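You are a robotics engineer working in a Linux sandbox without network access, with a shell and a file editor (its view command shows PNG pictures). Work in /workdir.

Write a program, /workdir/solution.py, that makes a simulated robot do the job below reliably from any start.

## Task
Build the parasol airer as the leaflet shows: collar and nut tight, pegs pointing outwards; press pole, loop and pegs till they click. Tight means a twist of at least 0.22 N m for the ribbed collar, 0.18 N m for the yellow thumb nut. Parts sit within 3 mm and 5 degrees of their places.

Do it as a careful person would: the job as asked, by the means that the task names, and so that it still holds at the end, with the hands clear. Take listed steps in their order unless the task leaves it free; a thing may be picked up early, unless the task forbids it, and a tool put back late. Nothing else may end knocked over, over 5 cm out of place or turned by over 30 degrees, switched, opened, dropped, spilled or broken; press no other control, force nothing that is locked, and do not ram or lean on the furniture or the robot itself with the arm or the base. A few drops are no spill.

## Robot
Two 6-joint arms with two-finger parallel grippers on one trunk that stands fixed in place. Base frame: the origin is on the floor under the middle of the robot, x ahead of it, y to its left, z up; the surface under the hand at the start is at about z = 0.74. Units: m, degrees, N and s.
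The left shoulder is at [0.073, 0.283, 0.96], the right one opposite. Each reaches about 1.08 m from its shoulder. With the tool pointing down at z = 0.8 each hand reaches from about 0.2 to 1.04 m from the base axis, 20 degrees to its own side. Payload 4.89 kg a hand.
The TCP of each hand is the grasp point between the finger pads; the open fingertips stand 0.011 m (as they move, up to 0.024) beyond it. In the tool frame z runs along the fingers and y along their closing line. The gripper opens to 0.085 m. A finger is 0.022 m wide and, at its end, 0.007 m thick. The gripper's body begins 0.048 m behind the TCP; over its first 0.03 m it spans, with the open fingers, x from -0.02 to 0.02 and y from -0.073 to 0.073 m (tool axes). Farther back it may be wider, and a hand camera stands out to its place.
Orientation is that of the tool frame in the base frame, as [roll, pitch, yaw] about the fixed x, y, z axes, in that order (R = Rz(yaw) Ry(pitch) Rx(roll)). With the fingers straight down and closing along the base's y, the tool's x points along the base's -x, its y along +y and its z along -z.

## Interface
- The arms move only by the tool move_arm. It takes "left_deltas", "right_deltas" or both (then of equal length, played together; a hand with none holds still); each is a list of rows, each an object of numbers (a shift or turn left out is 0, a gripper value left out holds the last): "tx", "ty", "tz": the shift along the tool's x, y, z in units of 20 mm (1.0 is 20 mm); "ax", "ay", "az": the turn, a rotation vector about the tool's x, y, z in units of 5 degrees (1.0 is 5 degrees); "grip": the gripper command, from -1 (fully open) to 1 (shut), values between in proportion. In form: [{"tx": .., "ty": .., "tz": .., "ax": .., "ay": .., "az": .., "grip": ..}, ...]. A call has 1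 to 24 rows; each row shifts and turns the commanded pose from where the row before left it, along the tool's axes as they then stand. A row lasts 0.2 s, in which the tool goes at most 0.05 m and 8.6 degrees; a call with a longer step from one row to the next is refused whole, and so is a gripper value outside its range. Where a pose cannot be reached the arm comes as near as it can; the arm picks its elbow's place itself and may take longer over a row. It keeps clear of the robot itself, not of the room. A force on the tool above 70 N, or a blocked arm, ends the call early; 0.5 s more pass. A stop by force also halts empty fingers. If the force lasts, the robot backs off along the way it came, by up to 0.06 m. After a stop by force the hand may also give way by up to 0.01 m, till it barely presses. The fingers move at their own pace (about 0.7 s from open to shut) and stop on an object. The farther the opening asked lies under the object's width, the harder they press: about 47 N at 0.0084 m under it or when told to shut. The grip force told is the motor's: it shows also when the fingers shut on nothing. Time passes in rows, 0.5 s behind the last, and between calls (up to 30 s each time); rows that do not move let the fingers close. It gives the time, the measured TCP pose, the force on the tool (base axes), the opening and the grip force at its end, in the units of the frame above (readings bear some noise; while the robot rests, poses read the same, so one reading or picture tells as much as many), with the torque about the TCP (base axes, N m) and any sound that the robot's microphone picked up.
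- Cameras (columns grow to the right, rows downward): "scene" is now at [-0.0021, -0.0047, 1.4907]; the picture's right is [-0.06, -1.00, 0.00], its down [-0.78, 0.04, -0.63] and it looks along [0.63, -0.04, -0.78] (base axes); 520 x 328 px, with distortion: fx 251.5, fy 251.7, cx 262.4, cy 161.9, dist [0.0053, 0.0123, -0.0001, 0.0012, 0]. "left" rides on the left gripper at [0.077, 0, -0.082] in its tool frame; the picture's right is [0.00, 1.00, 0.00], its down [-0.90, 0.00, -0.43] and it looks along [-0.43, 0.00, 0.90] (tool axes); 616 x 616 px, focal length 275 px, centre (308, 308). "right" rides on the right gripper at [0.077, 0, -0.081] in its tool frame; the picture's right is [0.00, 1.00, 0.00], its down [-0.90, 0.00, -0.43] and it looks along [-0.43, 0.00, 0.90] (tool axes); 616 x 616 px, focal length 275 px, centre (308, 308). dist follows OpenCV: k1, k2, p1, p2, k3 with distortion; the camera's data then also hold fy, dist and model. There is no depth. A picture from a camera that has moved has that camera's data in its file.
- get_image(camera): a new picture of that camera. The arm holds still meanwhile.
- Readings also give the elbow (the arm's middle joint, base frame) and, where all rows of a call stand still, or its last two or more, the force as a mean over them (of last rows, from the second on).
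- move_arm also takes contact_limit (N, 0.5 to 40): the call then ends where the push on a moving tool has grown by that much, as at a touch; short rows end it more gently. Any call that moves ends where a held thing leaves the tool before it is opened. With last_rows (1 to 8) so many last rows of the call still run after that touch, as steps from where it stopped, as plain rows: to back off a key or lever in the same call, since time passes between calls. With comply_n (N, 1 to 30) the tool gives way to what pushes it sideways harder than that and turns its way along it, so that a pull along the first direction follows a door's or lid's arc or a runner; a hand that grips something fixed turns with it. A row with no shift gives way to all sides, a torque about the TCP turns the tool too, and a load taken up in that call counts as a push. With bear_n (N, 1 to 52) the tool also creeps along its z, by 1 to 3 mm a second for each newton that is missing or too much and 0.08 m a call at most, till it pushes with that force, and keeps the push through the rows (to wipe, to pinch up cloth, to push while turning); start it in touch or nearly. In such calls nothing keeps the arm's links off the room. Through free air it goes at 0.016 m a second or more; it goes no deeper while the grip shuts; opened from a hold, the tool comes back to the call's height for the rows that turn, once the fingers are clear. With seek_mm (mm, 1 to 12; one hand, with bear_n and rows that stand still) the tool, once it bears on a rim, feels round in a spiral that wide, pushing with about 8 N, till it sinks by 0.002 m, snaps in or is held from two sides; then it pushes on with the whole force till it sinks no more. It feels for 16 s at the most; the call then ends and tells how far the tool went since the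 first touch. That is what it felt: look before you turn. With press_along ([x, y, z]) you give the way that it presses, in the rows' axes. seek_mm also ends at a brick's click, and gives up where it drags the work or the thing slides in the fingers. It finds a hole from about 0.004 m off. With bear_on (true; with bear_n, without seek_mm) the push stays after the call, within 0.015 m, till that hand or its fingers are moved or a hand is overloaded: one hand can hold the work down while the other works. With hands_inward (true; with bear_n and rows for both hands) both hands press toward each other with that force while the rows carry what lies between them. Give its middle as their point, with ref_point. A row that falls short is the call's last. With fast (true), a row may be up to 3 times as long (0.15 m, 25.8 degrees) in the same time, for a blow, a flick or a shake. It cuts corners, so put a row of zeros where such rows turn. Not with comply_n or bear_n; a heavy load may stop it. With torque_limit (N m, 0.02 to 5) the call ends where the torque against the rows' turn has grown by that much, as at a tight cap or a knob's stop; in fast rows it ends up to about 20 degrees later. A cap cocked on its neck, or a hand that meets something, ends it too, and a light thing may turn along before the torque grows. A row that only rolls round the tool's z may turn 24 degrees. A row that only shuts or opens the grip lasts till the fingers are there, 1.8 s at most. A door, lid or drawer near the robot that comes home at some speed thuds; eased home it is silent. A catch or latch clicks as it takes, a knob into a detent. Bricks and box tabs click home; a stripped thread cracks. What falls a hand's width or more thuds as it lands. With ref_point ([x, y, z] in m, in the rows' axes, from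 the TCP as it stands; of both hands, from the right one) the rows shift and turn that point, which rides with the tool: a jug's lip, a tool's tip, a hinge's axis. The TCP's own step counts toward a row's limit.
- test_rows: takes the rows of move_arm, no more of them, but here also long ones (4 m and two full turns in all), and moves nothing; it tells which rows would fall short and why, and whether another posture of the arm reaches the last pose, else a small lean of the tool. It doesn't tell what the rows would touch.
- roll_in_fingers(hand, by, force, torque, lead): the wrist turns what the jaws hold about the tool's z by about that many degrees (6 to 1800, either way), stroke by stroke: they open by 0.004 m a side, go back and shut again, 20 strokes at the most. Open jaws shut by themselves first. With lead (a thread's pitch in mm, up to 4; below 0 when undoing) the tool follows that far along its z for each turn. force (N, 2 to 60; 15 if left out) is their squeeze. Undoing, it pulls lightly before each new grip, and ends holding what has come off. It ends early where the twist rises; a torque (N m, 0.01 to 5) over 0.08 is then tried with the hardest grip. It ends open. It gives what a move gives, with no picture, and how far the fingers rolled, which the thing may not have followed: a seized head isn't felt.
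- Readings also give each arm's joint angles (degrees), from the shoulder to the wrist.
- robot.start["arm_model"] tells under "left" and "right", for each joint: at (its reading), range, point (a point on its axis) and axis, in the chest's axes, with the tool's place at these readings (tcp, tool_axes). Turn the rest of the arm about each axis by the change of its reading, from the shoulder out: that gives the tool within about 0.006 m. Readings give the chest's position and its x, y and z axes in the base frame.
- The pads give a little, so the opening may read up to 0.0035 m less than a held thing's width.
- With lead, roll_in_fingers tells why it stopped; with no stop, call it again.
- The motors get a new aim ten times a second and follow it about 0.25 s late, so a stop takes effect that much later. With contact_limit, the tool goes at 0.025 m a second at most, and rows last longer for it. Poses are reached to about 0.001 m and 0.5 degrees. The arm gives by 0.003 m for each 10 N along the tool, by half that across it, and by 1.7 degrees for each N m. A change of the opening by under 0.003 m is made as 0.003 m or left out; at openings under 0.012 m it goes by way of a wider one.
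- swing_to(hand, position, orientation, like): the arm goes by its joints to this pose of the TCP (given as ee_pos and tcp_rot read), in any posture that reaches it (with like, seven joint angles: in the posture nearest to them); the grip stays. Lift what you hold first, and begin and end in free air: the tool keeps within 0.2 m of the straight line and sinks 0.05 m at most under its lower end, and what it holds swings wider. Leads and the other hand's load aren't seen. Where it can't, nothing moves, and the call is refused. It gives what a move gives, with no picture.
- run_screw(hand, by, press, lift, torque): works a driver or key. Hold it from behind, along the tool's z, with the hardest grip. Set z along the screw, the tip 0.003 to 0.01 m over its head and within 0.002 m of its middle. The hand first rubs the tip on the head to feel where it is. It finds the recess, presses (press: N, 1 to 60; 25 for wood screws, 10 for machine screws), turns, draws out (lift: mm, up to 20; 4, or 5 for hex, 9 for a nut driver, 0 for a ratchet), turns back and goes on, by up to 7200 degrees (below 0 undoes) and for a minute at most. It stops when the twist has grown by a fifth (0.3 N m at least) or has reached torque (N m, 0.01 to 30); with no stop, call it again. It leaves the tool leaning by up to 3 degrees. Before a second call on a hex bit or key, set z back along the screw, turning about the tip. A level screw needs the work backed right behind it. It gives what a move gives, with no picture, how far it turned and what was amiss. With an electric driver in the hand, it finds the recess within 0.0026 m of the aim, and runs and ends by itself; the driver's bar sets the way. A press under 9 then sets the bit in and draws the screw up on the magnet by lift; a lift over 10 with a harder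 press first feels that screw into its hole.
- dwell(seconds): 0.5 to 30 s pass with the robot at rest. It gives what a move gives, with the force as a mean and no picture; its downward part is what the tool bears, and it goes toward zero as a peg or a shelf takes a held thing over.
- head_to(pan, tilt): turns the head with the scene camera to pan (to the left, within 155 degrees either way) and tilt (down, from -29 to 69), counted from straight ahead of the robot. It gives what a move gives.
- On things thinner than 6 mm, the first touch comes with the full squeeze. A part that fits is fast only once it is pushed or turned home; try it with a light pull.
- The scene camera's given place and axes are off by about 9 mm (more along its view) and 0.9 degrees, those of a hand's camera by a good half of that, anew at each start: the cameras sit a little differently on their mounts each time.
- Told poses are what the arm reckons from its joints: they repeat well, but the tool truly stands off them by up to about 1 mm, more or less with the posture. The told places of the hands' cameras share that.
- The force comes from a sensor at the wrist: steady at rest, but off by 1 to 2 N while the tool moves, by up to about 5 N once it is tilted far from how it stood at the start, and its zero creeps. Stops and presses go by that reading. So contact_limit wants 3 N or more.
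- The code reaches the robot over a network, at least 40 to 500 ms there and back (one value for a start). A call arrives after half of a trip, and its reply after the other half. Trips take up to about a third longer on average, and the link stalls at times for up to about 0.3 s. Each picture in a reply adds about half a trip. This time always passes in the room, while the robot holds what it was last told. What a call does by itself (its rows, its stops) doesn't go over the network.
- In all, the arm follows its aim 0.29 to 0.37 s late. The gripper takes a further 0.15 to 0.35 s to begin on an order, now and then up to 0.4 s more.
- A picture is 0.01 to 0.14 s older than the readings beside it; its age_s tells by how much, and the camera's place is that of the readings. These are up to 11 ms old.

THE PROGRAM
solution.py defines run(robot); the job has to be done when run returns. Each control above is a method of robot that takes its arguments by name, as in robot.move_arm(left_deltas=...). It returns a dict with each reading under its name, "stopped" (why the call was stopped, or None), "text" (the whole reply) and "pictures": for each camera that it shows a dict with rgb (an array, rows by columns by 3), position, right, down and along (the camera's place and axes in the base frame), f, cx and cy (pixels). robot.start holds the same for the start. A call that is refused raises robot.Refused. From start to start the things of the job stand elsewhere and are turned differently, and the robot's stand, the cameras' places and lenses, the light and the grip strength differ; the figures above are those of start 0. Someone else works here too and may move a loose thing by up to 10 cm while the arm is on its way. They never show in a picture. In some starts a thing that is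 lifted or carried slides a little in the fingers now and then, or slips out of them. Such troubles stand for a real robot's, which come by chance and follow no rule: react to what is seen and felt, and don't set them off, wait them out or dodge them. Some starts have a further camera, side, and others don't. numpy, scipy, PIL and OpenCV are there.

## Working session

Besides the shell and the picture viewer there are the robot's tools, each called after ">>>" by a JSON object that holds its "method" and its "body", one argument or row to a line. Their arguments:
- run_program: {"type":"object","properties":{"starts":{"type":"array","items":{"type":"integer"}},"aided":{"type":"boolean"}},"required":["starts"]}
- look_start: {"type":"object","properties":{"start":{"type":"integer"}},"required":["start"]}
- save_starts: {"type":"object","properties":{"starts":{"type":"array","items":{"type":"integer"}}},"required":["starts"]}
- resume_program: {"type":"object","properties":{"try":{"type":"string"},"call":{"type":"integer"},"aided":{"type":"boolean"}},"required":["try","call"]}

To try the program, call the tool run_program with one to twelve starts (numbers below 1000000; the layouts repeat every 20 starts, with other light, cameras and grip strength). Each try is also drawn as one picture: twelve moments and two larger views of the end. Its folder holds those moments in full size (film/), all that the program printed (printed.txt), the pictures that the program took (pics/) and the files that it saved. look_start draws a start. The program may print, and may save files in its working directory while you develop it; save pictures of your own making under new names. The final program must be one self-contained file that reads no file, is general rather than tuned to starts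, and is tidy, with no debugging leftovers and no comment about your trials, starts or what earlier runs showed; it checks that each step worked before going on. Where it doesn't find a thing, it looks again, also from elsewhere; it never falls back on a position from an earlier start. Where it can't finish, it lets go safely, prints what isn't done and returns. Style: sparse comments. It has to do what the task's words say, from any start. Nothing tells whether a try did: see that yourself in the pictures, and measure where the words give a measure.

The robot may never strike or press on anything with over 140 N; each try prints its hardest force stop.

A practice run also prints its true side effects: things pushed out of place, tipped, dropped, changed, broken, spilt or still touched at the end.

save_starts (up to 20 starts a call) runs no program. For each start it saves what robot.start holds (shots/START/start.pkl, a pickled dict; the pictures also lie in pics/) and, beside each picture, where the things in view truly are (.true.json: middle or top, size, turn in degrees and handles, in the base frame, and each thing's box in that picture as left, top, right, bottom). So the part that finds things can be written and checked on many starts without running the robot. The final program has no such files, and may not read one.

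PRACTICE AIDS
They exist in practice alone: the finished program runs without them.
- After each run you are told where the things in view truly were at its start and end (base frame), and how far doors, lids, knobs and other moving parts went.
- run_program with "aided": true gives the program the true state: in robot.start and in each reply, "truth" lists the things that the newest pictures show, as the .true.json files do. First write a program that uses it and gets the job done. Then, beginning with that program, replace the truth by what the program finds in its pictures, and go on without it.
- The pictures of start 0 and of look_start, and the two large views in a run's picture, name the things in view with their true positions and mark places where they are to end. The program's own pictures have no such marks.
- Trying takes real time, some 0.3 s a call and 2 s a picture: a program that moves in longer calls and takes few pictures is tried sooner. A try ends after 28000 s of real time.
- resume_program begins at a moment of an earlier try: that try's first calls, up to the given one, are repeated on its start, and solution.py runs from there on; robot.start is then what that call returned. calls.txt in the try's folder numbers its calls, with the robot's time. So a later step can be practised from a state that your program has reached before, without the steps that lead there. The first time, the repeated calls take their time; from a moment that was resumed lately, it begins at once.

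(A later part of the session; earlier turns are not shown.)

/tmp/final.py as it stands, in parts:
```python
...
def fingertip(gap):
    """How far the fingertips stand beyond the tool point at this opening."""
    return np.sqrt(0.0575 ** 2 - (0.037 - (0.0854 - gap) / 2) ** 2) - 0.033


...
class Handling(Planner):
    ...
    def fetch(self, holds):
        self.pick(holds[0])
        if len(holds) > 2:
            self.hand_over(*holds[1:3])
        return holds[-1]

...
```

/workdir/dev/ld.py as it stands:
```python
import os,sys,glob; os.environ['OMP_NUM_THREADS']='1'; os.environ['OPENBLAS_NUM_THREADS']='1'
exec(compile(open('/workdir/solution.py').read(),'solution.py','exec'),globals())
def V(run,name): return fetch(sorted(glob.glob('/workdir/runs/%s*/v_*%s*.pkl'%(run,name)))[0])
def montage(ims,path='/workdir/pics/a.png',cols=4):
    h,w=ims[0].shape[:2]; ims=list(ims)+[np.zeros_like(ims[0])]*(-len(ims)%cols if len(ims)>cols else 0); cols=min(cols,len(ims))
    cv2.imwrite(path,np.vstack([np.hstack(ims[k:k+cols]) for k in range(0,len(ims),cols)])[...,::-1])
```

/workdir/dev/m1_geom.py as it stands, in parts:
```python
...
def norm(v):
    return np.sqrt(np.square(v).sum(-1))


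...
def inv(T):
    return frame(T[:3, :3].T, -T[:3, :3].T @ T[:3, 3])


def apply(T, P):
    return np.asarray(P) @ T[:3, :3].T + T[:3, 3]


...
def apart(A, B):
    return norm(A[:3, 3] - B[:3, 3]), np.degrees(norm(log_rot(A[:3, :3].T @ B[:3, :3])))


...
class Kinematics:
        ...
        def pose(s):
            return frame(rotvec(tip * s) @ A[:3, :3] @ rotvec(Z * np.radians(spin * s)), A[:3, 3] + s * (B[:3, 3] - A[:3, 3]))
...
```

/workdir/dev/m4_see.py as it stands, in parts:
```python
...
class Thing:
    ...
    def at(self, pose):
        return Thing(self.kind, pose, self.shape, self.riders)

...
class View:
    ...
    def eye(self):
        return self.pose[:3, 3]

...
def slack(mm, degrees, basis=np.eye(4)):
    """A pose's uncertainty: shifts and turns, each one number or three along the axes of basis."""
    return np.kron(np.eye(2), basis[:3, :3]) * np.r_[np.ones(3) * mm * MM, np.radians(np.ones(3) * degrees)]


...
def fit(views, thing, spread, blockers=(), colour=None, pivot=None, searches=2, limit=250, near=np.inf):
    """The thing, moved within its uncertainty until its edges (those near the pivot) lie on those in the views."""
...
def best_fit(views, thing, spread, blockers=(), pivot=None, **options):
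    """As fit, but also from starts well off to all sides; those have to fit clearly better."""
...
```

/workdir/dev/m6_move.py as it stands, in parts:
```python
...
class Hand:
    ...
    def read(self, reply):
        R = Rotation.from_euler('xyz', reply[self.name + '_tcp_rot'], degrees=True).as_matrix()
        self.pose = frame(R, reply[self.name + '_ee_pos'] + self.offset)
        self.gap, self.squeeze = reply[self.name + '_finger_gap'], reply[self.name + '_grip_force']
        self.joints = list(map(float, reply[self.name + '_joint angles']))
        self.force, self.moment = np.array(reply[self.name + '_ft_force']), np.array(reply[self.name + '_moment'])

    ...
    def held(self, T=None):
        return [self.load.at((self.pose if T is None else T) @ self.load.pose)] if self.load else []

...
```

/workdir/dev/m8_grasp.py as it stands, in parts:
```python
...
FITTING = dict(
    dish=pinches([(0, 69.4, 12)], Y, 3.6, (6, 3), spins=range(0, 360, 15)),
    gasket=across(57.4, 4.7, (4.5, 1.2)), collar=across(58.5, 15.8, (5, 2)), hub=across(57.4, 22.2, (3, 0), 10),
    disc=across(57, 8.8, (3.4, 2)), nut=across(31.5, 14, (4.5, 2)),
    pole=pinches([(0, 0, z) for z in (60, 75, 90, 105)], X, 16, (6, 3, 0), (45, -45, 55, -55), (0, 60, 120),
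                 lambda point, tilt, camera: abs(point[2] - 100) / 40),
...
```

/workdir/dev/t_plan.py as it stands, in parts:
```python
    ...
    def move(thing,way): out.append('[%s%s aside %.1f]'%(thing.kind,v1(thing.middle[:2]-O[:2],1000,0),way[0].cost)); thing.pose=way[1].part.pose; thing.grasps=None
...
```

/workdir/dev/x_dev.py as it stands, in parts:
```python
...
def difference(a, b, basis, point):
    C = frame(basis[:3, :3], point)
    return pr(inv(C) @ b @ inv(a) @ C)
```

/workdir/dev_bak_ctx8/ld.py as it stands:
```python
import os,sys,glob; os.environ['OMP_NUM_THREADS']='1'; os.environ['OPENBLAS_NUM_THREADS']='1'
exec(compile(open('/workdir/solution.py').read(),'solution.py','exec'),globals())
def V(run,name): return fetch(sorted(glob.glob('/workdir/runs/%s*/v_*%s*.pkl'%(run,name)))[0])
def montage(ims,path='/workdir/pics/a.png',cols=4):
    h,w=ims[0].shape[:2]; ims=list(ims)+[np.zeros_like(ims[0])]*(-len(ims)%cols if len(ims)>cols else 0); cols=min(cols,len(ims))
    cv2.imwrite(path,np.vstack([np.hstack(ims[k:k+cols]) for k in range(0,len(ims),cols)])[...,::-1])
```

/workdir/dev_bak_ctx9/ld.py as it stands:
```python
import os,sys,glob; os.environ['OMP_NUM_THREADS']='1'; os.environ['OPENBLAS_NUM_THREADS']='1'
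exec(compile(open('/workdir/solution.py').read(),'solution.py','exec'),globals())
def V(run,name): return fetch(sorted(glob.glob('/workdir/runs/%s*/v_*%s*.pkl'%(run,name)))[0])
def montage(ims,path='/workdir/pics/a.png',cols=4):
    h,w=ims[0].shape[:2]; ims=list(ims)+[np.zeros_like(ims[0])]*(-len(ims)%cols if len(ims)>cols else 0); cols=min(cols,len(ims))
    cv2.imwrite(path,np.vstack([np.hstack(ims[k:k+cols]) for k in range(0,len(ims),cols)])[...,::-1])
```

View /workdir/pics/a.png

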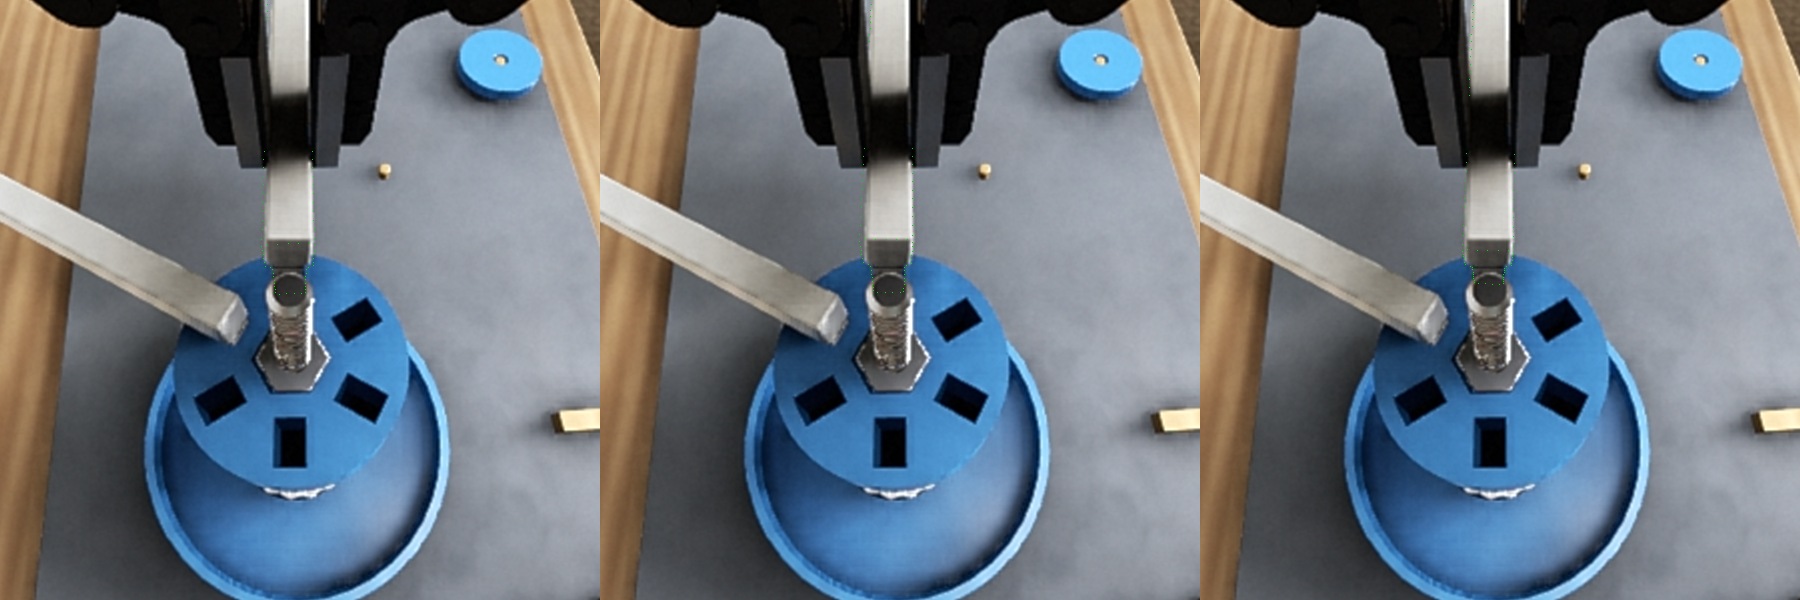

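```bash
cd /workdir/dev; sed -n 1,58p m4_see.py; grep -n "class Thing" -A32 m2_shape.py m3_parts.py | cut -d- -f3- | head -50
```

```text
from m3_parts import *


# ---------------------------------------------------------------- pictures

class Thing:
    """A shape at a pose; its riders are things that move with it, in its own axes."""

    def __init__(self, kind, pose, shape=None, riders=()):
        self.kind, self.pose, self.shape, self.riders = kind, pose, shape or SHAPES[kind], riders
        self.support = self.seen = self.merit = 0.0
        self.grasps, self.covered, self.home = None, {}, True

    @property
    def middle(self):
        return apply(self.pose, self.shape.middle)

    def at(self, pose):
        return Thing(self.kind, pose, self.shape, self.riders)

    def carrying(self, things):
        return Thing(self.kind, self.pose, self.shape, [t.at(inv(self.pose) @ t.pose) for t in things if t is not self])

    def distance(self, P):
        return self.shape.distance(apply(inv(self.pose), P))


def ramp(v, low, high):
    return np.clip((v - low) / (high - low), 0, 1)


def camera_axes(picture):
    u, _, vt = np.linalg.svd(np.column_stack([picture['right'], picture['down'], picture['along']]))
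    return u @ vt


class View:
    """A picture, the pose that it was taken from, and the robot's own parts that stood in it."""

    def __init__(self, picture, pose, blockers=()):
        self.rgb, self.f = np.ascontiguousarray(picture['rgb']), picture['f']
        self.centre = np.array([picture['cx'], picture['cy']]) - 0.5
        self.pose, self.blockers = pose, list(blockers)
        self.maps, self.grey = {}, None

    @property
    def eye(self):
        return self.pose[:3, 3]

    def project(self, P):
        q = (P - self.eye) @ self.pose[:3, :3]
        return q[..., :2] / np.maximum(q[..., 2:], 0.005) * self.f + self.centre

    def shows(self, P, blockers=()):
        uv = self.project(P)
        seen = np.all((uv > 4) & (uv < np.array(self.rgb.shape[1::-1]) - 5), 1) & ((P - self.eye) @ self.pose[:3, 2] > 0.03)
        if not seen.any():
            return seen
```

```bash
cd /workdir/dev; cat > t_held2.py <<'E'
exec(open('ld.py').read())
import copy,sys
kind=sys.argv[1]; out=[]
def moved(view,move,others):
    v=copy.copy(view); v.pose=move@view.pose; v.blockers=[t.at(move@t.pose) for t in [*view.blockers,*others]]; return v
def load(f):
    view,things,world,poses,loads=fetch(f)
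    for t in world+things+view.blockers+[l for l in loads if l]: t.__dict__.setdefault('riders',())
    return view,things,world,poses,loads
for f in sorted(glob.glob('/workdir/runs/02[4-9]*/v_*_held_%s.pkl'%kind))[int(sys.argv[2])::2]:
    g=f.replace('held','hover')
    if not os.path.exists(g): continue
    view,things,world,poses,loads=load(f); peek=load(g)[0]
    k=int(np.argmin([norm(p[:3,3]-view.eye) for p in poses])); tool=poses[k]; held=loads[k].at(tool@loads[k].pose)
    peek.blockers=[b for b in peek.blockers if b.kind=='hand']
    pivot=apply(tool,(fingertip(FITTING[kind][0].width)-.007)*Z); spread=slack((1.5,.4,1),(1.5,3,1.5),tool)
    two=[moved(view,np.eye(4),world),moved(peek,view.pose@inv(peek.pose),world)]
    row=f.split('/')[-2][-2:]+' '+f.split('/')[-1][2:5]
    R=[best_fit(two[:1],held,spread,(),pivot),fit(two,held,.5*spread,(),pivot=pivot),best_fit(two,held,spread,(),pivot)]
    if max(apart(r.pose,held.pose)[1] for r in R)>2.5 or max(norm(apply(r.pose@inv(held.pose),pivot)-pivot) for r in R)>.0012:
        print(row,' | '.join('%s %.2f %.0f'%(difference(held.pose,r.pose,tool,pivot),r.support,r.seen) for r in R),flush=True)
E
(python3 t_held2.py arm 0 > /tmp/h0.txt &  python3 t_held2.py arm 1 > /tmp/h1.txt; wait); cat /tmp/h0.txt /tmp/h1.txt | sort
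```

```text
30 382 (-0.2 -0.0 1.6) (0.2 0.1 0.0) 0.70 101 | (-0.0 0.0 0.5) (0.1 0.8 -0.0) 0.65 202 | (-0.4 -0.0 1.7) (0.3 -0.0 0.0) 0.67 204
30 401 (-0.7 0.0 2.0) (-0.1 -0.0 -0.1) 0.67 89 | (0.2 0.1 0.3) (-0.0 0.7 -0.1) 0.64 184 | (-0.3 0.1 1.3) (-0.1 0.3 -0.1) 0.66 181
30 422 (0.3 0.0 2.2) (-0.1 -0.5 -0.1) 0.63 96 | (-0.3 0.1 0.1) (0.1 1.0 -0.1) 0.62 192 | (-0.3 0.1 0.1) (0.1 1.0 -0.1) 0.62 192
30 448 (-0.3 0.0 2.1) (0.2 0.3 -0.2) 0.60 93 | (0.3 0.0 0.3) (0.2 1.2 -0.2) 0.61 193 | (-0.3 0.0 2.2) (0.3 0.2 -0.2) 0.64 191
30 480 (-0.5 0.0 1.9) (-0.2 -0.2 0.1) 0.73 76 | (0.0 0.0 0.1) (0.1 0.6 0.1) 0.66 158 | (-0.7 0.0 1.6) (-0.1 -0.0 0.1) 0.69 157
32 175 (-0.4 -0.5 0.2) (-0.4 -6.0 0.8) 0.64 57 | (1.4 -0.2 0.4) (-0.1 1.8 0.4) 0.57 139 | (1.6 -0.2 1.0) (-0.3 0.8 0.4) 0.64 132
32 223 (-0.2 -0.0 1.9) (0.2 0.3 -0.0) 0.68 70 | (-0.1 0.0 0.2) (0.0 1.2 -0.0) 0.67 147 | (-0.1 0.0 0.2) (0.0 1.2 -0.0) 0.67 147
32 251 (-0.5 0.0 1.9) (0.0 0.1 0.0) 0.70 73 | (0.2 0.1 0.2) (0.2 0.8 0.1) 0.65 148 | (-0.3 0.0 1.9) (0.2 -0.1 0.1) 0.68 147
32 279 (0.3 0.1 1.8) (0.2 -0.1 -0.0) 0.68 99 | (0.3 0.0 0.3) (0.1 -1.2 0.0) 0.63 200 | (0.4 0.0 1.8) (0.5 -0.4 0.0) 0.70 197
33 177 (-0.2 0.1 -0.1) (0.2 -4.4 -0.4) 0.68 54 | (0.3 -0.0 0.3) (0.2 1.6 -0.1) 0.64 139 | (0.3 -0.0 0.3) (0.2 1.6 -0.1) 0.64 139
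33 312 (-1.1 0.1 -0.1) (0.2 0.8 -0.1) 0.65 63 | (-1.3 0.1 -0.1) (0.3 0.8 -0.1) 0.68 127 | (-2.0 0.1 1.6) (0.5 0.9 -0.0) 0.71 125
33 328 (-1.2 0.0 2.0) (0.2 0.0 0.1) 0.66 63 | (-0.6 0.1 0.1) (0.2 1.0 0.1) 0.62 127 | (-1.2 0.0 2.1) (0.3 0.1 0.1) 0.65 127
33 374 (-0.3 0.1 1.7) (-0.2 -0.2 0.0) 0.62 65 | (-0.2 -0.0 -0.0) (0.4 0.6 -0.1) 0.65 136 | (-0.2 -0.0 -0.0) (0.4 0.6 -0.1) 0.65 136
41 174 (-0.7 -0.0 1.8) (-0.2 -0.3 -0.1) 0.67 102 | (-0.2 -0.0 0.4) (-0.0 0.6 -0.1) 0.64 202 | (-0.7 -0.0 1.7) (-0.2 -0.2 -0.1) 0.67 204
41 191 (0.3 0.1 1.4) (0.2 -1.0 -0.1) 0.71 90 | (0.3 0.1 0.9) (0.1 -0.2 -0.1) 0.65 177 | (0.3 0.1 1.5) (0.2 -0.9 -0.1) 0.70 176
41 219 (0.7 -0.0 2.1) (0.6 -1.3 -0.2) 0.63 57 | (1.1 0.0 0.2) (0.3 -0.2 -0.1) 0.67 120 | (1.1 0.0 0.2) (0.3 -0.2 -0.1) 0.67 120
41 268 (-0.6 -0.1 2.0) (-0.4 -1.9 -0.1) 0.75 55 | (0.3 -0.1 0.2) (-0.4 -0.0 -0.1) 0.74 119 | (0.3 -0.1 0.2) (-0.4 -0.0 -0.1) 0.74 119
42 164 (-2.0 0.3 -0.2) (0.6 -3.8 -0.5) 0.51 59 | (-0.6 0.2 0.1) (0.6 0.4 -0.1) 0.51 127 | (-1.0 0.2 0.4) (0.9 -0.1 -0.1) 0.53 126
42 196 (-0.6 0.1 2.0) (0.7 1.4 0.1) 0.55 62 | (-0.0 0.2 0.1) (0.7 0.6 -0.0) 0.50 122 | (-0.7 0.1 0.3) (0.9 3.3 0.2) 0.52 129
42 228 (1.2 0.3 0.2) (0.2 2.0 -0.0) 0.57 63 | (0.3 0.2 0.2) (-0.0 -0.4 -0.1) 0.58 121 | (0.0 0.3 -0.2) (0.2 1.7 0.1) 0.62 126
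42 245 (0.4 -0.1 0.4) (-0.1 -5.7 -0.0) 0.59 75 | (-0.4 -0.1 0.1) (-0.2 -1.3 0.0) 0.56 169 | (0.3 -0.1 0.5) (-0.4 -6.0 -0.0) 0.58 152
44 298 (3.1 -0.1 -0.1) (-0.2 -0.7 0.0) 0.71 75 | (0.3 -0.1 0.0) (-0.2 0.1 0.1) 0.62 151 | (3.1 -0.1 -0.0) (-0.2 -0.7 -0.0) 0.71 152
44 363 (-0.8 -0.1 2.0) (0.6 -0.9 -0.1) 0.71 75 | (-0.2 0.1 0.1) (0.1 0.1 -0.1) 0.68 151 | (-1.2 -0.1 2.0) (0.4 -0.8 -0.1) 0.73 154
46 195 (-1.2 0.1 2.0) (-0.8 0.1 -0.1) 0.67 65 | (-0.4 0.1 0.2) (-0.2 0.1 -0.2) 0.64 127 | (-1.2 0.0 2.2) (-0.4 0.2 -0.1) 0.67 131
46 212 (-1.1 -0.1 0.6) (-0.2 0.3 0.1) 0.66 57 | (-0.5 -0.1 0.1) (-0.1 0.1 0.1) 0.66 117 | (-0.5 -0.1 0.1) (-0.1 0.1 0.1) 0.66 117
47 219 (-1.0 0.0 1.9) (0.2 -0.6 0.0) 0.69 82 | (-0.3 0.1 0.1) (0.4 0.4 0.0) 0.68 164 | (-0.3 0.1 0.1) (0.4 0.4 0.0) 0.68 164
47 247 (0.2 0.1 2.3) (0.1 -1.3 0.1) 0.64 51 | (0.2 0.1 0.2) (0.3 0.3 0.1) 0.57 108 | (-0.2 0.0 2.5) (0.4 -2.0 0.1) 0.63 106
47 296 (-0.4 0.1 0.2) (0.0 -6.5 -0.3) 0.57 52 | (-0.4 0.1 0.0) (-0.3 -0.5 0.3) 0.55 117 | (-1.2 -0.0 2.0) (-0.8 -0.6 0.2) 0.61 119
48 199 (-0.3 0.0 2.3) (-0.5 2.2 0.0) 0.68 66 | (0.4 0.0 0.3) (-0.3 1.1 0.1) 0.62 129 | (-0.4 0.0 2.4) (-0.6 2.0 0.0) 0.67 137
48 216 (-1.3 -0.7 0.2) (-1.1 -7.3 1.5) 0.46 63 | (0.0 -0.3 0.1) (-0.2 2.3 1.0) 0.39 143 | (1.7 -0.6 1.1) (-1.6 -6.8 1.5) 0.47 136
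48 230 (-5.3 -0.2 -0.4) (-0.1 -2.8 0.4) 0.46 58 | (-0.2 -0.1 0.1) (0.0 0.1 0.2) 0.40 133 | (-5.0 -0.1 -0.4) (-0.6 -1.4 0.7) 0.46 116
51 198 (-0.6 -0.0 1.9) (-0.3 0.1 0.2) 0.68 58 | (-0.3 -0.1 0.2) (-0.3 0.6 0.2) 0.69 117 | (-0.3 -0.1 0.2) (-0.3 0.6 0.2) 0.69 117
51 243 (0.5 0.0 0.2) (0.0 -0.6 -0.1) 0.69 45 | (0.0 0.1 0.1) (-0.1 -0.2 -0.0) 0.71 95 | (-0.4 0.1 2.0) (-0.2 -1.4 -0.0) 0.74 95
51 272 (-0.2 0.0 2.4) (-0.0 -1.6 0.1) 0.74 80 | (0.1 -0.0 0.6) (0.1 -0.5 0.1) 0.69 159 | (0.0 0.0 2.6) (0.1 -1.9 0.1) 0.76 163
51 299 (-0.9 0.1 2.0) (-0.3 -0.4 0.2) 0.50 63 | (-0.1 0.0 0.4) (-0.2 0.1 0.1) 0.47 124 | (-1.2 0.1 2.7) (0.6 -0.6 -0.5) 0.51 126
53 292 (-0.6 0.1 1.9) (-0.0 -1.1 0.2) 0.69 66 | (0.5 0.0 0.3) (0.0 -0.4 0.1) 0.67 140 | (-0.4 -0.0 1.9) (0.1 -1.1 0.2) 0.71 137
54 315 (-0.4 -0.1 -0.0) (-0.1 -0.2 0.0) 0.59 58 | (-0.6 -0.0 0.0) (-0.2 0.7 0.0) 0.57 113 | (-1.0 0.0 1.7) (-0.3 -0.1 0.0) 0.61 119
54 331 (-1.0 0.1 1.6) (1.1 -0.1 0.0) 0.57 61 | (-0.4 0.1 -0.0) (0.4 0.1 -0.1) 0.57 116 | (-0.4 0.1 -0.0) (0.4 0.1 -0.1) 0.57 116
54 359 (-0.5 -0.0 0.3) (0.0 -3.2 -0.0) 0.72 61 | (0.1 0.0 0.1) (-0.0 -0.5 0.1) 0.70 140 | (0.1 0.0 0.1) (-0.0 -0.5 0.1) 0.70 140
55 173 (-1.4 -0.1 -0.3) (0.3 -4.9 0.4) 0.77 41 | (-0.3 -0.1 0.1) (0.4 -0.5 0.1) 0.76 85 | (-1.4 0.0 1.7) (0.5 1.9 -0.1) 0.78 86
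55 195 (-0.1 -0.0 2.3) (0.4 0.3 0.1) 0.62 83 | (0.2 -0.1 0.3) (0.2 1.5 0.1) 0.59 174 | (-0.1 -0.0 2.3) (0.5 0.3 0.1) 0.64 173
55 211 (-1.3 0.0 1.8) (0.3 -0.3 -0.1) 0.63 84 | (-0.6 -0.0 0.1) (0.2 0.6 -0.1) 0.63 167 | (-1.3 0.0 1.8) (0.3 -0.3 -0.1) 0.65 173
55 259 (-1.0 -0.1 1.9) (0.9 -1.1 -0.1) 0.63 37 | (0.2 -0.1 0.1) (0.5 -0.1 0.1) 0.62 81 | (-0.2 0.0 2.1) (0.8 -1.4 0.1) 0.66 77
55 275 (0.3 0.0 2.3) (-0.0 -0.6 -0.1) 0.69 79 | (0.7 -0.0 0.4) (0.1 0.5 -0.1) 0.67 164 | (0.3 -0.0 2.4) (0.3 -0.6 -0.1) 0.69 167
55 294 (-1.8 0.0 1.9) (0.2 0.8 -0.2) 0.70 50 | (-1.3 -0.1 -0.0) (0.2 -0.0 -0.1) 0.68 100 | (-2.1 0.0 2.0) (0.4 0.3 -0.2) 0.73 97
56 173 (0.3 -0.0 0.2) (-0.1 0.1 -0.0) 0.67 66 | (0.1 -0.0 0.2) (-0.3 -0.1 -0.0) 0.70 135 | (-0.7 -0.0 1.2) (-0.4 3.1 -0.1) 0.72 143
56 212 (0.0 -0.0 0.1) (-0.2 0.3 -0.1) 0.66 64 | (-0.2 -0.0 0.2) (-0.5 0.2 -0.1) 0.65 131 | (-1.1 -0.0 1.7) (-0.9 -0.1 -0.1) 0.67 137
56 229 (-2.0 0.0 1.7) (0.4 -0.8 0.2) 0.58 66 | (-1.4 -0.0 -0.1) (0.3 0.2 0.2) 0.60 131 | (-1.4 -0.0 -0.1) (0.3 0.2 0.2) 0.60 131
56 305 (-0.6 -0.0 2.1) (-0.2 -1.1 -0.1) 0.73 64 | (0.4 0.0 0.2) (-0.0 0.1 -0.0) 0.71 135 | (0.4 0.0 0.2) (-0.0 0.1 -0.0) 0.71 135
58 319 (-0.4 -0.1 -0.0) (-0.5 -3.2 0.6) 0.60 52 | (0.0 -0.0 0.2) (-0.2 0.7 0.3) 0.60 109 | (0.0 -0.0 0.2) (-0.2 0.7 0.3) 0.60 109
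58 367 (-1.1 -0.1 1.7) (0.8 -0.4 0.6) 0.65 55 | (-0.3 -0.1 0.0) (0.2 -0.3 0.6) 0.63 110 | (-0.3 -0.1 0.0) (0.2 -0.3 0.6) 0.63 110
58 397 (0.2 0.0 2.2) (-0.1 -2.4 -0.1) 0.63 97 | (0.3 0.0 0.4) (0.0 -0.5 -0.1) 0.59 192 | (0.4 0.0 2.2) (-0.2 -2.6 -0.1) 0.63 193
```

```bash
cd /workdir/dev; sed -i 's/if max(apart(r.pose,held.pose)\[1\] for r in R)>2.5 or .*:$/if apart(R[0].pose,R[1].pose)[1]>2.5 or norm(apply(R[0].pose@inv(R[1].pose),pivot)-pivot)>.0012:/' t_held2.py; for k in peg loop pole hub nut disc collar dish; do echo $k; (python3 t_held2.py $k 0 > /tmp/h0.txt &  python3 t_held2.py $k 1 > /tmp/h1.txt; wait); cat /tmp/h0.txt /tmp/h1.txt | sort; done
```

```text
peg
30 115 (2.2 -0.0 2.7) (0.1 -0.2 0.2) 0.57 46 | (0.5 -0.1 0.1) (0.1 1.7 0.1) 0.34 125 | (2.3 -0.0 2.6) (0.1 -0.4 0.1) 0.62 118
30 138 (2.8 -0.1 1.0) (2.8 -0.4 0.3) 0.54 52 | (0.0 -0.0 0.0) (0.0 -0.5 0.1) 0.20 131 | (1.4 -0.1 3.2) (2.8 0.1 0.2) 0.57 138
30 762 (2.0 0.3 2.4) (0.0 -0.1 -0.8) 0.51 46 | (0.4 0.2 0.1) (-0.1 2.4 -0.6) 0.34 123 | (2.8 0.2 1.4) (0.1 0.1 -1.2) 0.59 119
32 616 (-1.1 -0.0 1.8) (-0.1 0.1 -0.2) 0.75 47 | (0.0 -0.0 0.1) (-0.3 -0.3 -0.2) 0.63 125 | (-1.3 -0.0 2.0) (-0.4 -0.0 -0.3) 0.68 124
41 510 (-0.3 0.1 2.7) (0.2 0.5 0.3) 0.63 150 | (0.8 0.1 0.4) (0.2 0.1 0.1) 0.57 294 | (-0.3 0.1 2.7) (0.3 0.5 0.3) 0.63 301
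41 626 (-0.9 -0.0 1.7) (0.8 -0.3 -0.0) 0.53 47 | (0.1 0.0 0.2) (0.3 -0.9 0.1) 0.49 122 | (-1.1 -0.0 2.0) (0.3 -0.7 0.2) 0.54 123
41 672 (1.5 0.0 3.6) (0.6 -1.8 -0.3) 0.64 97 | (1.1 -0.1 0.4) (1.2 -0.1 -0.0) 0.35 201 | (1.4 -0.0 3.8) (1.1 -1.8 0.2) 0.63 195
44 120 (-0.8 -0.2 2.0) (-0.1 -0.5 -1.0) 0.55 100 | (-0.1 -0.2 0.2) (-0.0 -0.6 -0.9) 0.51 199 | (-0.9 -0.2 2.0) (-0.1 -0.5 -1.2) 0.55 199
44 126 (-0.0 -0.7 1.4) (-2.5 0.9 -7.3) 0.70 145 | (0.8 -0.1 0.3) (0.5 0.7 -0.3) 0.37 300 | (-0.0 -0.7 1.3) (-2.5 0.8 -7.4) 0.71 289
44 569 (-0.8 -0.1 1.9) (-0.5 -0.3 0.0) 0.63 46 | (0.4 -0.0 0.1) (-0.3 -0.6 0.1) 0.58 122 | (-0.4 -0.1 1.4) (-0.3 -0.3 0.2) 0.61 122
44 653 (-0.8 0.2 -0.4) (-1.7 5.0 -0.4) 0.36 46 | (0.1 0.1 0.1) (0.0 -1.0 -0.2) 0.34 113 | (-1.5 0.3 1.9) (0.1 -0.5 0.0) 0.36 118
44 787 (-0.8 0.0 1.7) (-0.0 -0.7 -0.6) 0.61 48 | (0.2 0.1 0.3) (0.1 -0.8 -0.4) 0.64 123 | (0.2 0.1 0.3) (0.1 -0.8 -0.4) 0.64 123
46 463 (-0.5 -0.0 1.9) (0.2 -0.3 -0.2) 0.63 44 | (0.5 -0.0 0.4) (0.2 -0.4 -0.0) 0.56 119 | (-0.6 -0.0 1.9) (0.3 -0.3 -0.2) 0.61 119
46 496 (-0.6 0.1 1.8) (-1.7 -0.3 -0.2) 0.64 45 | (0.4 0.0 0.3) (0.1 -0.1 -0.1) 0.55 113 | (0.4 0.0 0.3) (0.1 -0.1 -0.1) 0.55 113
46 531 (-0.7 -0.0 2.1) (-0.6 0.5 -0.3) 0.65 45 | (0.4 0.0 0.2) (-0.5 -0.3 -0.2) 0.54 115 | (-0.8 -0.0 2.4) (-0.6 0.1 -0.4) 0.57 116
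46 568 (-0.3 0.1 2.4) (0.3 -0.0 0.6) 0.56 146 | (0.6 0.1 0.3) (0.2 -0.2 0.6) 0.53 290 | (-0.3 0.1 2.2) (0.3 0.0 0.7) 0.57 292
46 604 (-0.5 -0.0 1.9) (0.1 -0.7 0.3) 0.47 43 | (0.5 -0.0 0.3) (0.1 -0.5 0.1) 0.50 113 | (0.5 -0.0 0.3) (0.1 -0.5 0.1) 0.50 113
46 636 (-0.6 0.0 1.9) (-0.0 -0.6 0.1) 0.50 44 | (0.3 -0.0 0.3) (-0.1 -0.9 0.1) 0.50 113 | (-0.9 0.0 2.1) (-0.1 -0.7 0.2) 0.53 114
47 483 (-0.5 0.0 1.6) (0.2 -0.5 0.1) 0.60 44 | (0.4 0.0 0.4) (0.1 -0.2 0.0) 0.57 119 | (0.4 0.0 0.4) (0.1 -0.2 0.0) 0.57 119
47 504 (-1.3 0.0 1.3) (0.3 1.2 0.7) 0.69 153 | (-0.5 0.1 0.2) (0.3 0.6 0.5) 0.67 303 | (-0.9 0.1 0.7) (0.4 0.9 0.8) 0.69 304
47 537 (-0.9 0.0 1.7) (-0.5 0.5 -0.1) 0.68 46 | (0.2 0.0 0.2) (-0.2 0.1 0.0) 0.58 124 | (-0.7 0.0 1.4) (-0.3 0.3 0.1) 0.62 123
47 570 (-1.4 -0.0 1.9) (0.4 -0.1 -0.0) 0.49 44 | (-0.3 0.0 0.0) (0.4 -0.4 0.0) 0.46 115 | (-1.6 -0.0 2.1) (0.5 -0.2 0.0) 0.52 117
47 743 (-0.8 -0.0 1.7) (-0.5 0.1 0.3) 0.60 47 | (0.2 -0.0 0.3) (-0.2 -0.2 0.2) 0.62 120 | (0.2 -0.0 0.3) (-0.2 -0.2 0.2) 0.62 120
47 801 (-0.6 0.0 2.3) (0.0 0.5 0.1) 0.61 105 | (0.8 -0.0 0.6) (-0.1 -2.1 0.0) 0.57 198 | (-0.6 0.0 2.3) (-0.1 0.6 -0.1) 0.61 211
51 600 (0.2 -0.1 0.2) (-2.5 1.4 -0.1) 0.53 46 | (0.1 -0.1 0.2) (0.0 -0.1 0.1) 0.53 121 | (-1.1 -0.0 1.8) (0.0 0.1 0.3) 0.57 123
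51 633 (-0.5 -0.1 0.8) (1.8 2.6 0.3) 0.54 47 | (0.2 -0.1 0.2) (0.1 -0.3 0.2) 0.54 111 | (-0.9 -0.0 2.0) (0.0 -0.1 0.3) 0.57 112
51 689 (-0.8 -0.0 1.9) (0.0 0.0 -0.5) 0.67 103 | (0.1 -0.1 0.3) (0.1 -0.1 -0.5) 0.64 203 | (-0.8 -0.0 1.9) (0.0 0.1 -0.5) 0.66 207
53 534 (-0.4 0.0 1.8) (-0.6 -0.2 0.3) 0.58 48 | (0.7 0.1 0.3) (-0.3 -0.3 0.1) 0.58 129 | (0.7 0.1 0.3) (-0.3 -0.3 0.1) 0.58 129
53 571 (-0.3 -0.0 1.9) (0.2 -0.1 -0.1) 0.66 49 | (0.8 0.0 0.4) (0.2 -0.2 0.0) 0.63 131 | (-0.3 -0.0 1.8) (0.1 -0.1 0.0) 0.65 131
53 612 (1.2 -0.0 2.5) (0.3 -0.9 0.4) 0.63 46 | (0.4 -0.0 0.1) (0.5 1.0 -0.1) 0.38 125 | (1.3 0.0 2.4) (0.5 -0.6 0.2) 0.63 122
53 652 (0.9 -0.1 2.0) (0.3 -0.1 -0.1) 0.57 50 | (1.9 0.0 0.8) (0.1 -0.2 0.0) 0.61 131 | (1.9 0.0 0.8) (0.1 -0.2 0.0) 0.61 131
55 553 (-1.4 -0.0 1.7) (0.0 0.3 -0.1) 0.62 43 | (-0.3 -0.0 0.1) (0.0 -0.4 0.0) 0.57 112 | (-1.3 -0.0 1.7) (-0.1 -0.2 -0.2) 0.60 113
55 587 (-1.8 -0.0 -2.2) (-0.0 3.1 0.2) 0.63 47 | (0.3 0.0 0.1) (0.1 0.5 0.0) 0.39 115 | (-2.7 -0.0 -1.0) (0.2 3.3 0.1) 0.60 125
55 619 (-1.0 0.1 1.8) (-0.2 0.2 -0.1) 0.67 45 | (0.1 0.0 0.2) (-0.4 -0.3 -0.1) 0.62 122 | (-1.1 0.1 1.9) (-0.4 -0.1 -0.2) 0.66 122
55 654 (-1.0 0.1 2.1) (-0.2 0.4 0.1) 0.64 147 | (-0.0 0.0 0.3) (-0.2 -0.1 0.1) 0.59 290 | (-1.0 0.1 2.1) (-0.2 0.4 0.2) 0.63 296
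55 765 (-1.2 0.0 1.5) (0.6 -0.2 -0.2) 0.57 47 | (-0.1 0.0 0.1) (0.4 -0.4 -0.1) 0.61 125 | (-0.9 0.0 1.1) (0.5 -0.2 -0.3) 0.63 126
56 483 (-1.2 0.1 1.6) (-0.3 0.1 -0.1) 0.59 46 | (-0.1 0.1 0.1) (-0.2 0.1 -0.2) 0.59 123 | (-0.1 0.1 0.1) (-0.2 0.1 -0.2) 0.59 123
56 573 (-0.7 0.2 1.9) (0.2 0.1 0.5) 0.58 152 | (0.2 0.1 0.3) (0.1 -0.3 0.5) 0.56 302 | (-0.7 0.1 1.8) (0.2 0.1 0.6) 0.59 304
56 605 (-0.8 0.1 1.7) (-0.0 -0.5 -0.6) 0.42 43 | (0.2 0.0 0.2) (-0.1 -0.2 -0.3) 0.51 120 | (-0.9 0.0 1.7) (0.0 -0.0 -1.0) 0.53 120
58 655 (-1.2 -0.1 2.0) (-0.5 1.8 0.2) 0.62 43 | (0.0 -0.0 0.1) (-0.2 -0.0 -0.1) 0.48 117 | (-1.5 -0.1 2.7) (-0.4 0.3 0.1) 0.54 118
58 692 (-1.2 0.2 2.2) (0.0 -0.1 0.3) 0.55 148 | (-0.1 0.1 0.2) (-0.1 -0.5 0.3) 0.52 293 | (-1.2 0.1 2.2) (0.0 -0.0 0.3) 0.56 296
58 760 (0.6 0.1 -0.1) (-1.8 3.9 -0.7) 0.44 48 | (0.9 0.0 0.4) (-0.2 -0.4 -0.4) 0.40 117 | (-0.3 0.0 2.2) (0.0 -0.8 -0.7) 0.43 115
58 832 (-0.8 0.0 1.8) (0.0 -0.7 0.2) 0.49 44 | (0.2 0.0 0.2) (0.1 -0.7 0.2) 0.44 115 | (-0.8 0.1 1.7) (0.1 -0.5 0.5) 0.46 117
loop
32 477 (0.6 -0.1 -1.9) (0.3 1.1 -0.1) 0.85 29 | (0.0 -0.1 -0.0) (0.3 0.1 -0.1) 0.85 57 | (0.0 -0.1 -0.0) (0.3 0.1 -0.1) 0.85 57
41 415 (1.3 -0.0 -1.8) (-0.0 1.3 0.2) 0.89 30 | (0.5 0.0 0.0) (0.1 0.6 0.1) 0.83 54 | (1.4 -0.0 -1.8) (-0.1 1.2 0.3) 0.85 59
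47 460 (-0.1 0.0 -2.1) (-0.0 -0.8 0.1) 0.90 23 | (-0.9 0.0 -0.3) (0.0 -1.5 0.1) 0.84 46 | (0.0 0.0 -2.2) (0.0 -1.2 0.1) 0.87 46
53 497 (-1.5 0.1 -0.6) (-0.6 4.2 -0.1) 0.79 32 | (0.1 0.1 -0.1) (-0.5 0.2 0.1) 0.66 74 | (0.1 0.1 -2.3) (-0.6 2.6 0.2) 0.76 71
56 458 (-0.3 -0.0 -2.1) (0.2 -0.9 0.2) 0.84 23 | (-1.0 0.0 -0.3) (0.2 -1.7 0.2) 0.81 45 | (-1.0 0.0 -0.3) (0.2 -1.7 0.2) 0.81 45
pole
33 097 (-0.4 0.0 1.5) (0.6 -0.9 0.1) 0.70 93 | (-0.5 0.0 0.1) (0.3 -1.0 -0.1) 0.69 182 | (-0.5 0.0 0.1) (0.3 -1.0 -0.1) 0.69 182
41 101 (-0.1 0.1 2.2) (0.2 -0.0 0.2) 0.75 103 | (0.0 0.0 0.3) (0.1 -0.1 0.1) 0.69 204 | (-0.1 0.1 2.2) (0.3 -0.1 0.2) 0.75 206
42 102 (-0.7 0.0 2.1) (-0.2 -0.7 -0.3) 0.75 90 | (-0.4 0.1 0.3) (-0.2 -1.0 -0.3) 0.74 177 | (-0.7 0.0 2.0) (-0.4 -0.8 -0.4) 0.77 179
48 108 (-1.3 -0.1 1.9) (0.5 -1.9 0.2) 0.68 98 | (-1.0 -0.1 0.2) (0.3 -2.2 0.0) 0.65 192 | (-1.0 -0.1 0.2) (0.3 -2.2 0.0) 0.65 192
55 104 (1.2 -0.0 2.4) (0.3 1.3 0.3) 0.69 103 | (1.0 -0.1 0.4) (0.2 1.7 0.1) 0.67 201 | (1.4 -0.0 2.5) (0.5 1.1 0.4) 0.70 206
56 101 (-0.9 0.0 1.8) (0.1 -0.9 -0.0) 0.75 96 | (-0.5 -0.0 0.2) (0.1 -1.2 -0.0) 0.71 188 | (-0.9 0.0 1.8) (0.1 -0.9 0.0) 0.75 192
hub
33 126 (0.6 -0.0 5.8) (-0.2 0.5 -0.3) 0.69 194 | (0.5 0.0 0.1) (0.1 1.0 0.1) 0.15 388 | (0.6 -0.0 5.9) (-0.1 0.6 -0.3) 0.71 388
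58 264 (-0.7 0.0 1.7) (-0.4 0.2 -0.1) 0.62 194 | (0.2 -0.0 0.8) (-0.1 1.0 0.0) 0.58 381 | (-0.9 0.0 1.9) (-0.3 0.2 -0.0) 0.62 382
nut
disc
collar
30 237 (2.3 -0.2 -1.2) (-0.8 -1.5 -0.2) 0.46 163 | (1.1 0.0 0.3) (-0.0 -1.9 0.0) 0.43 329 | (1.1 0.0 0.3) (-0.0 -1.9 0.0) 0.43 329
32 067 (1.4 0.3 -2.0) (0.6 -1.0 0.0) 0.44 164 | (0.0 -0.0 -0.0) (0.2 -1.8 0.0) 0.41 326 | (1.4 0.3 -2.0) (0.5 -1.0 0.0) 0.44 331
44 069 (1.6 0.2 -1.4) (0.3 -1.3 0.0) 0.46 163 | (0.8 -0.0 -0.3) (0.1 -1.8 0.0) 0.44 326 | (1.6 0.2 -1.4) (0.3 -1.2 0.0) 0.47 327
47 071 (1.4 -0.1 -1.5) (-1.2 -1.1 -0.0) 0.41 168 | (0.2 0.0 -0.0) (-0.4 -1.6 -0.0) 0.37 347 | (0.2 0.0 -0.0) (-0.4 -1.6 -0.0) 0.37 347
48 069 (-1.4 0.1 -0.8) (-0.4 5.3 -0.0) 0.28 156 | (-0.5 0.0 0.1) (-0.1 0.7 0.0) 0.13 320 | (-1.3 0.1 -2.5) (-0.2 3.1 0.0) 0.29 315
dish
33 029 (-0.3 0.2 1.9) (0.6 -0.4 0.3) 0.49 187 | (-0.1 -0.1 0.1) (-0.3 -0.9 0.1) 0.48 360 | (-0.1 -0.1 0.1) (-0.3 -0.9 0.1) 0.48 360
42 029 (-0.1 -0.5 1.7) (-0.6 -0.4 -0.1) 0.44 172 | (0.1 -0.1 0.1) (-0.3 -0.6 0.1) 0.42 336 | (0.1 -0.1 0.1) (-0.3 -0.6 0.1) 0.42 336
48 029 (1.5 -0.5 -0.2) (-0.2 0.5 -1.0) 0.53 154 | (0.1 -0.0 0.1) (-0.3 -0.6 0.1) 0.44 311 | (0.1 -0.0 0.1) (-0.3 -0.6 0.1) 0.44 311
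51 029 (-0.0 -0.3 2.0) (-0.6 -0.1 -0.0) 0.51 182 | (0.0 -0.0 0.1) (0.2 -1.2 0.0) 0.44 354 | (-0.0 -0.2 1.9) (-0.6 -0.1 -0.0) 0.50 364
53 029 (-0.2 0.2 1.9) (0.8 -0.3 0.3) 0.53 190 | (-0.1 -0.1 0.1) (-0.2 -1.3 0.1) 0.49 364 | (-0.2 0.1 1.8) (0.8 -0.2 0.2) 0.53 376
55 029 (0.0 -0.2 2.3) (-1.0 -0.0 0.0) 0.53 208 | (0.1 0.0 0.2) (-0.3 -1.2 0.1) 0.42 397 | (0.0 -0.1 2.2) (-1.0 0.0 0.0) 0.52 416
58 171 (-1.2 -0.1 1.6) (0.3 5.0 -1.2) 0.45 161 | (0.1 -0.2 0.9) (0.8 4.5 -0.0) 0.40 325 | (-1.5 -0.1 1.8) (0.2 4.9 -1.4) 0.45 322
```

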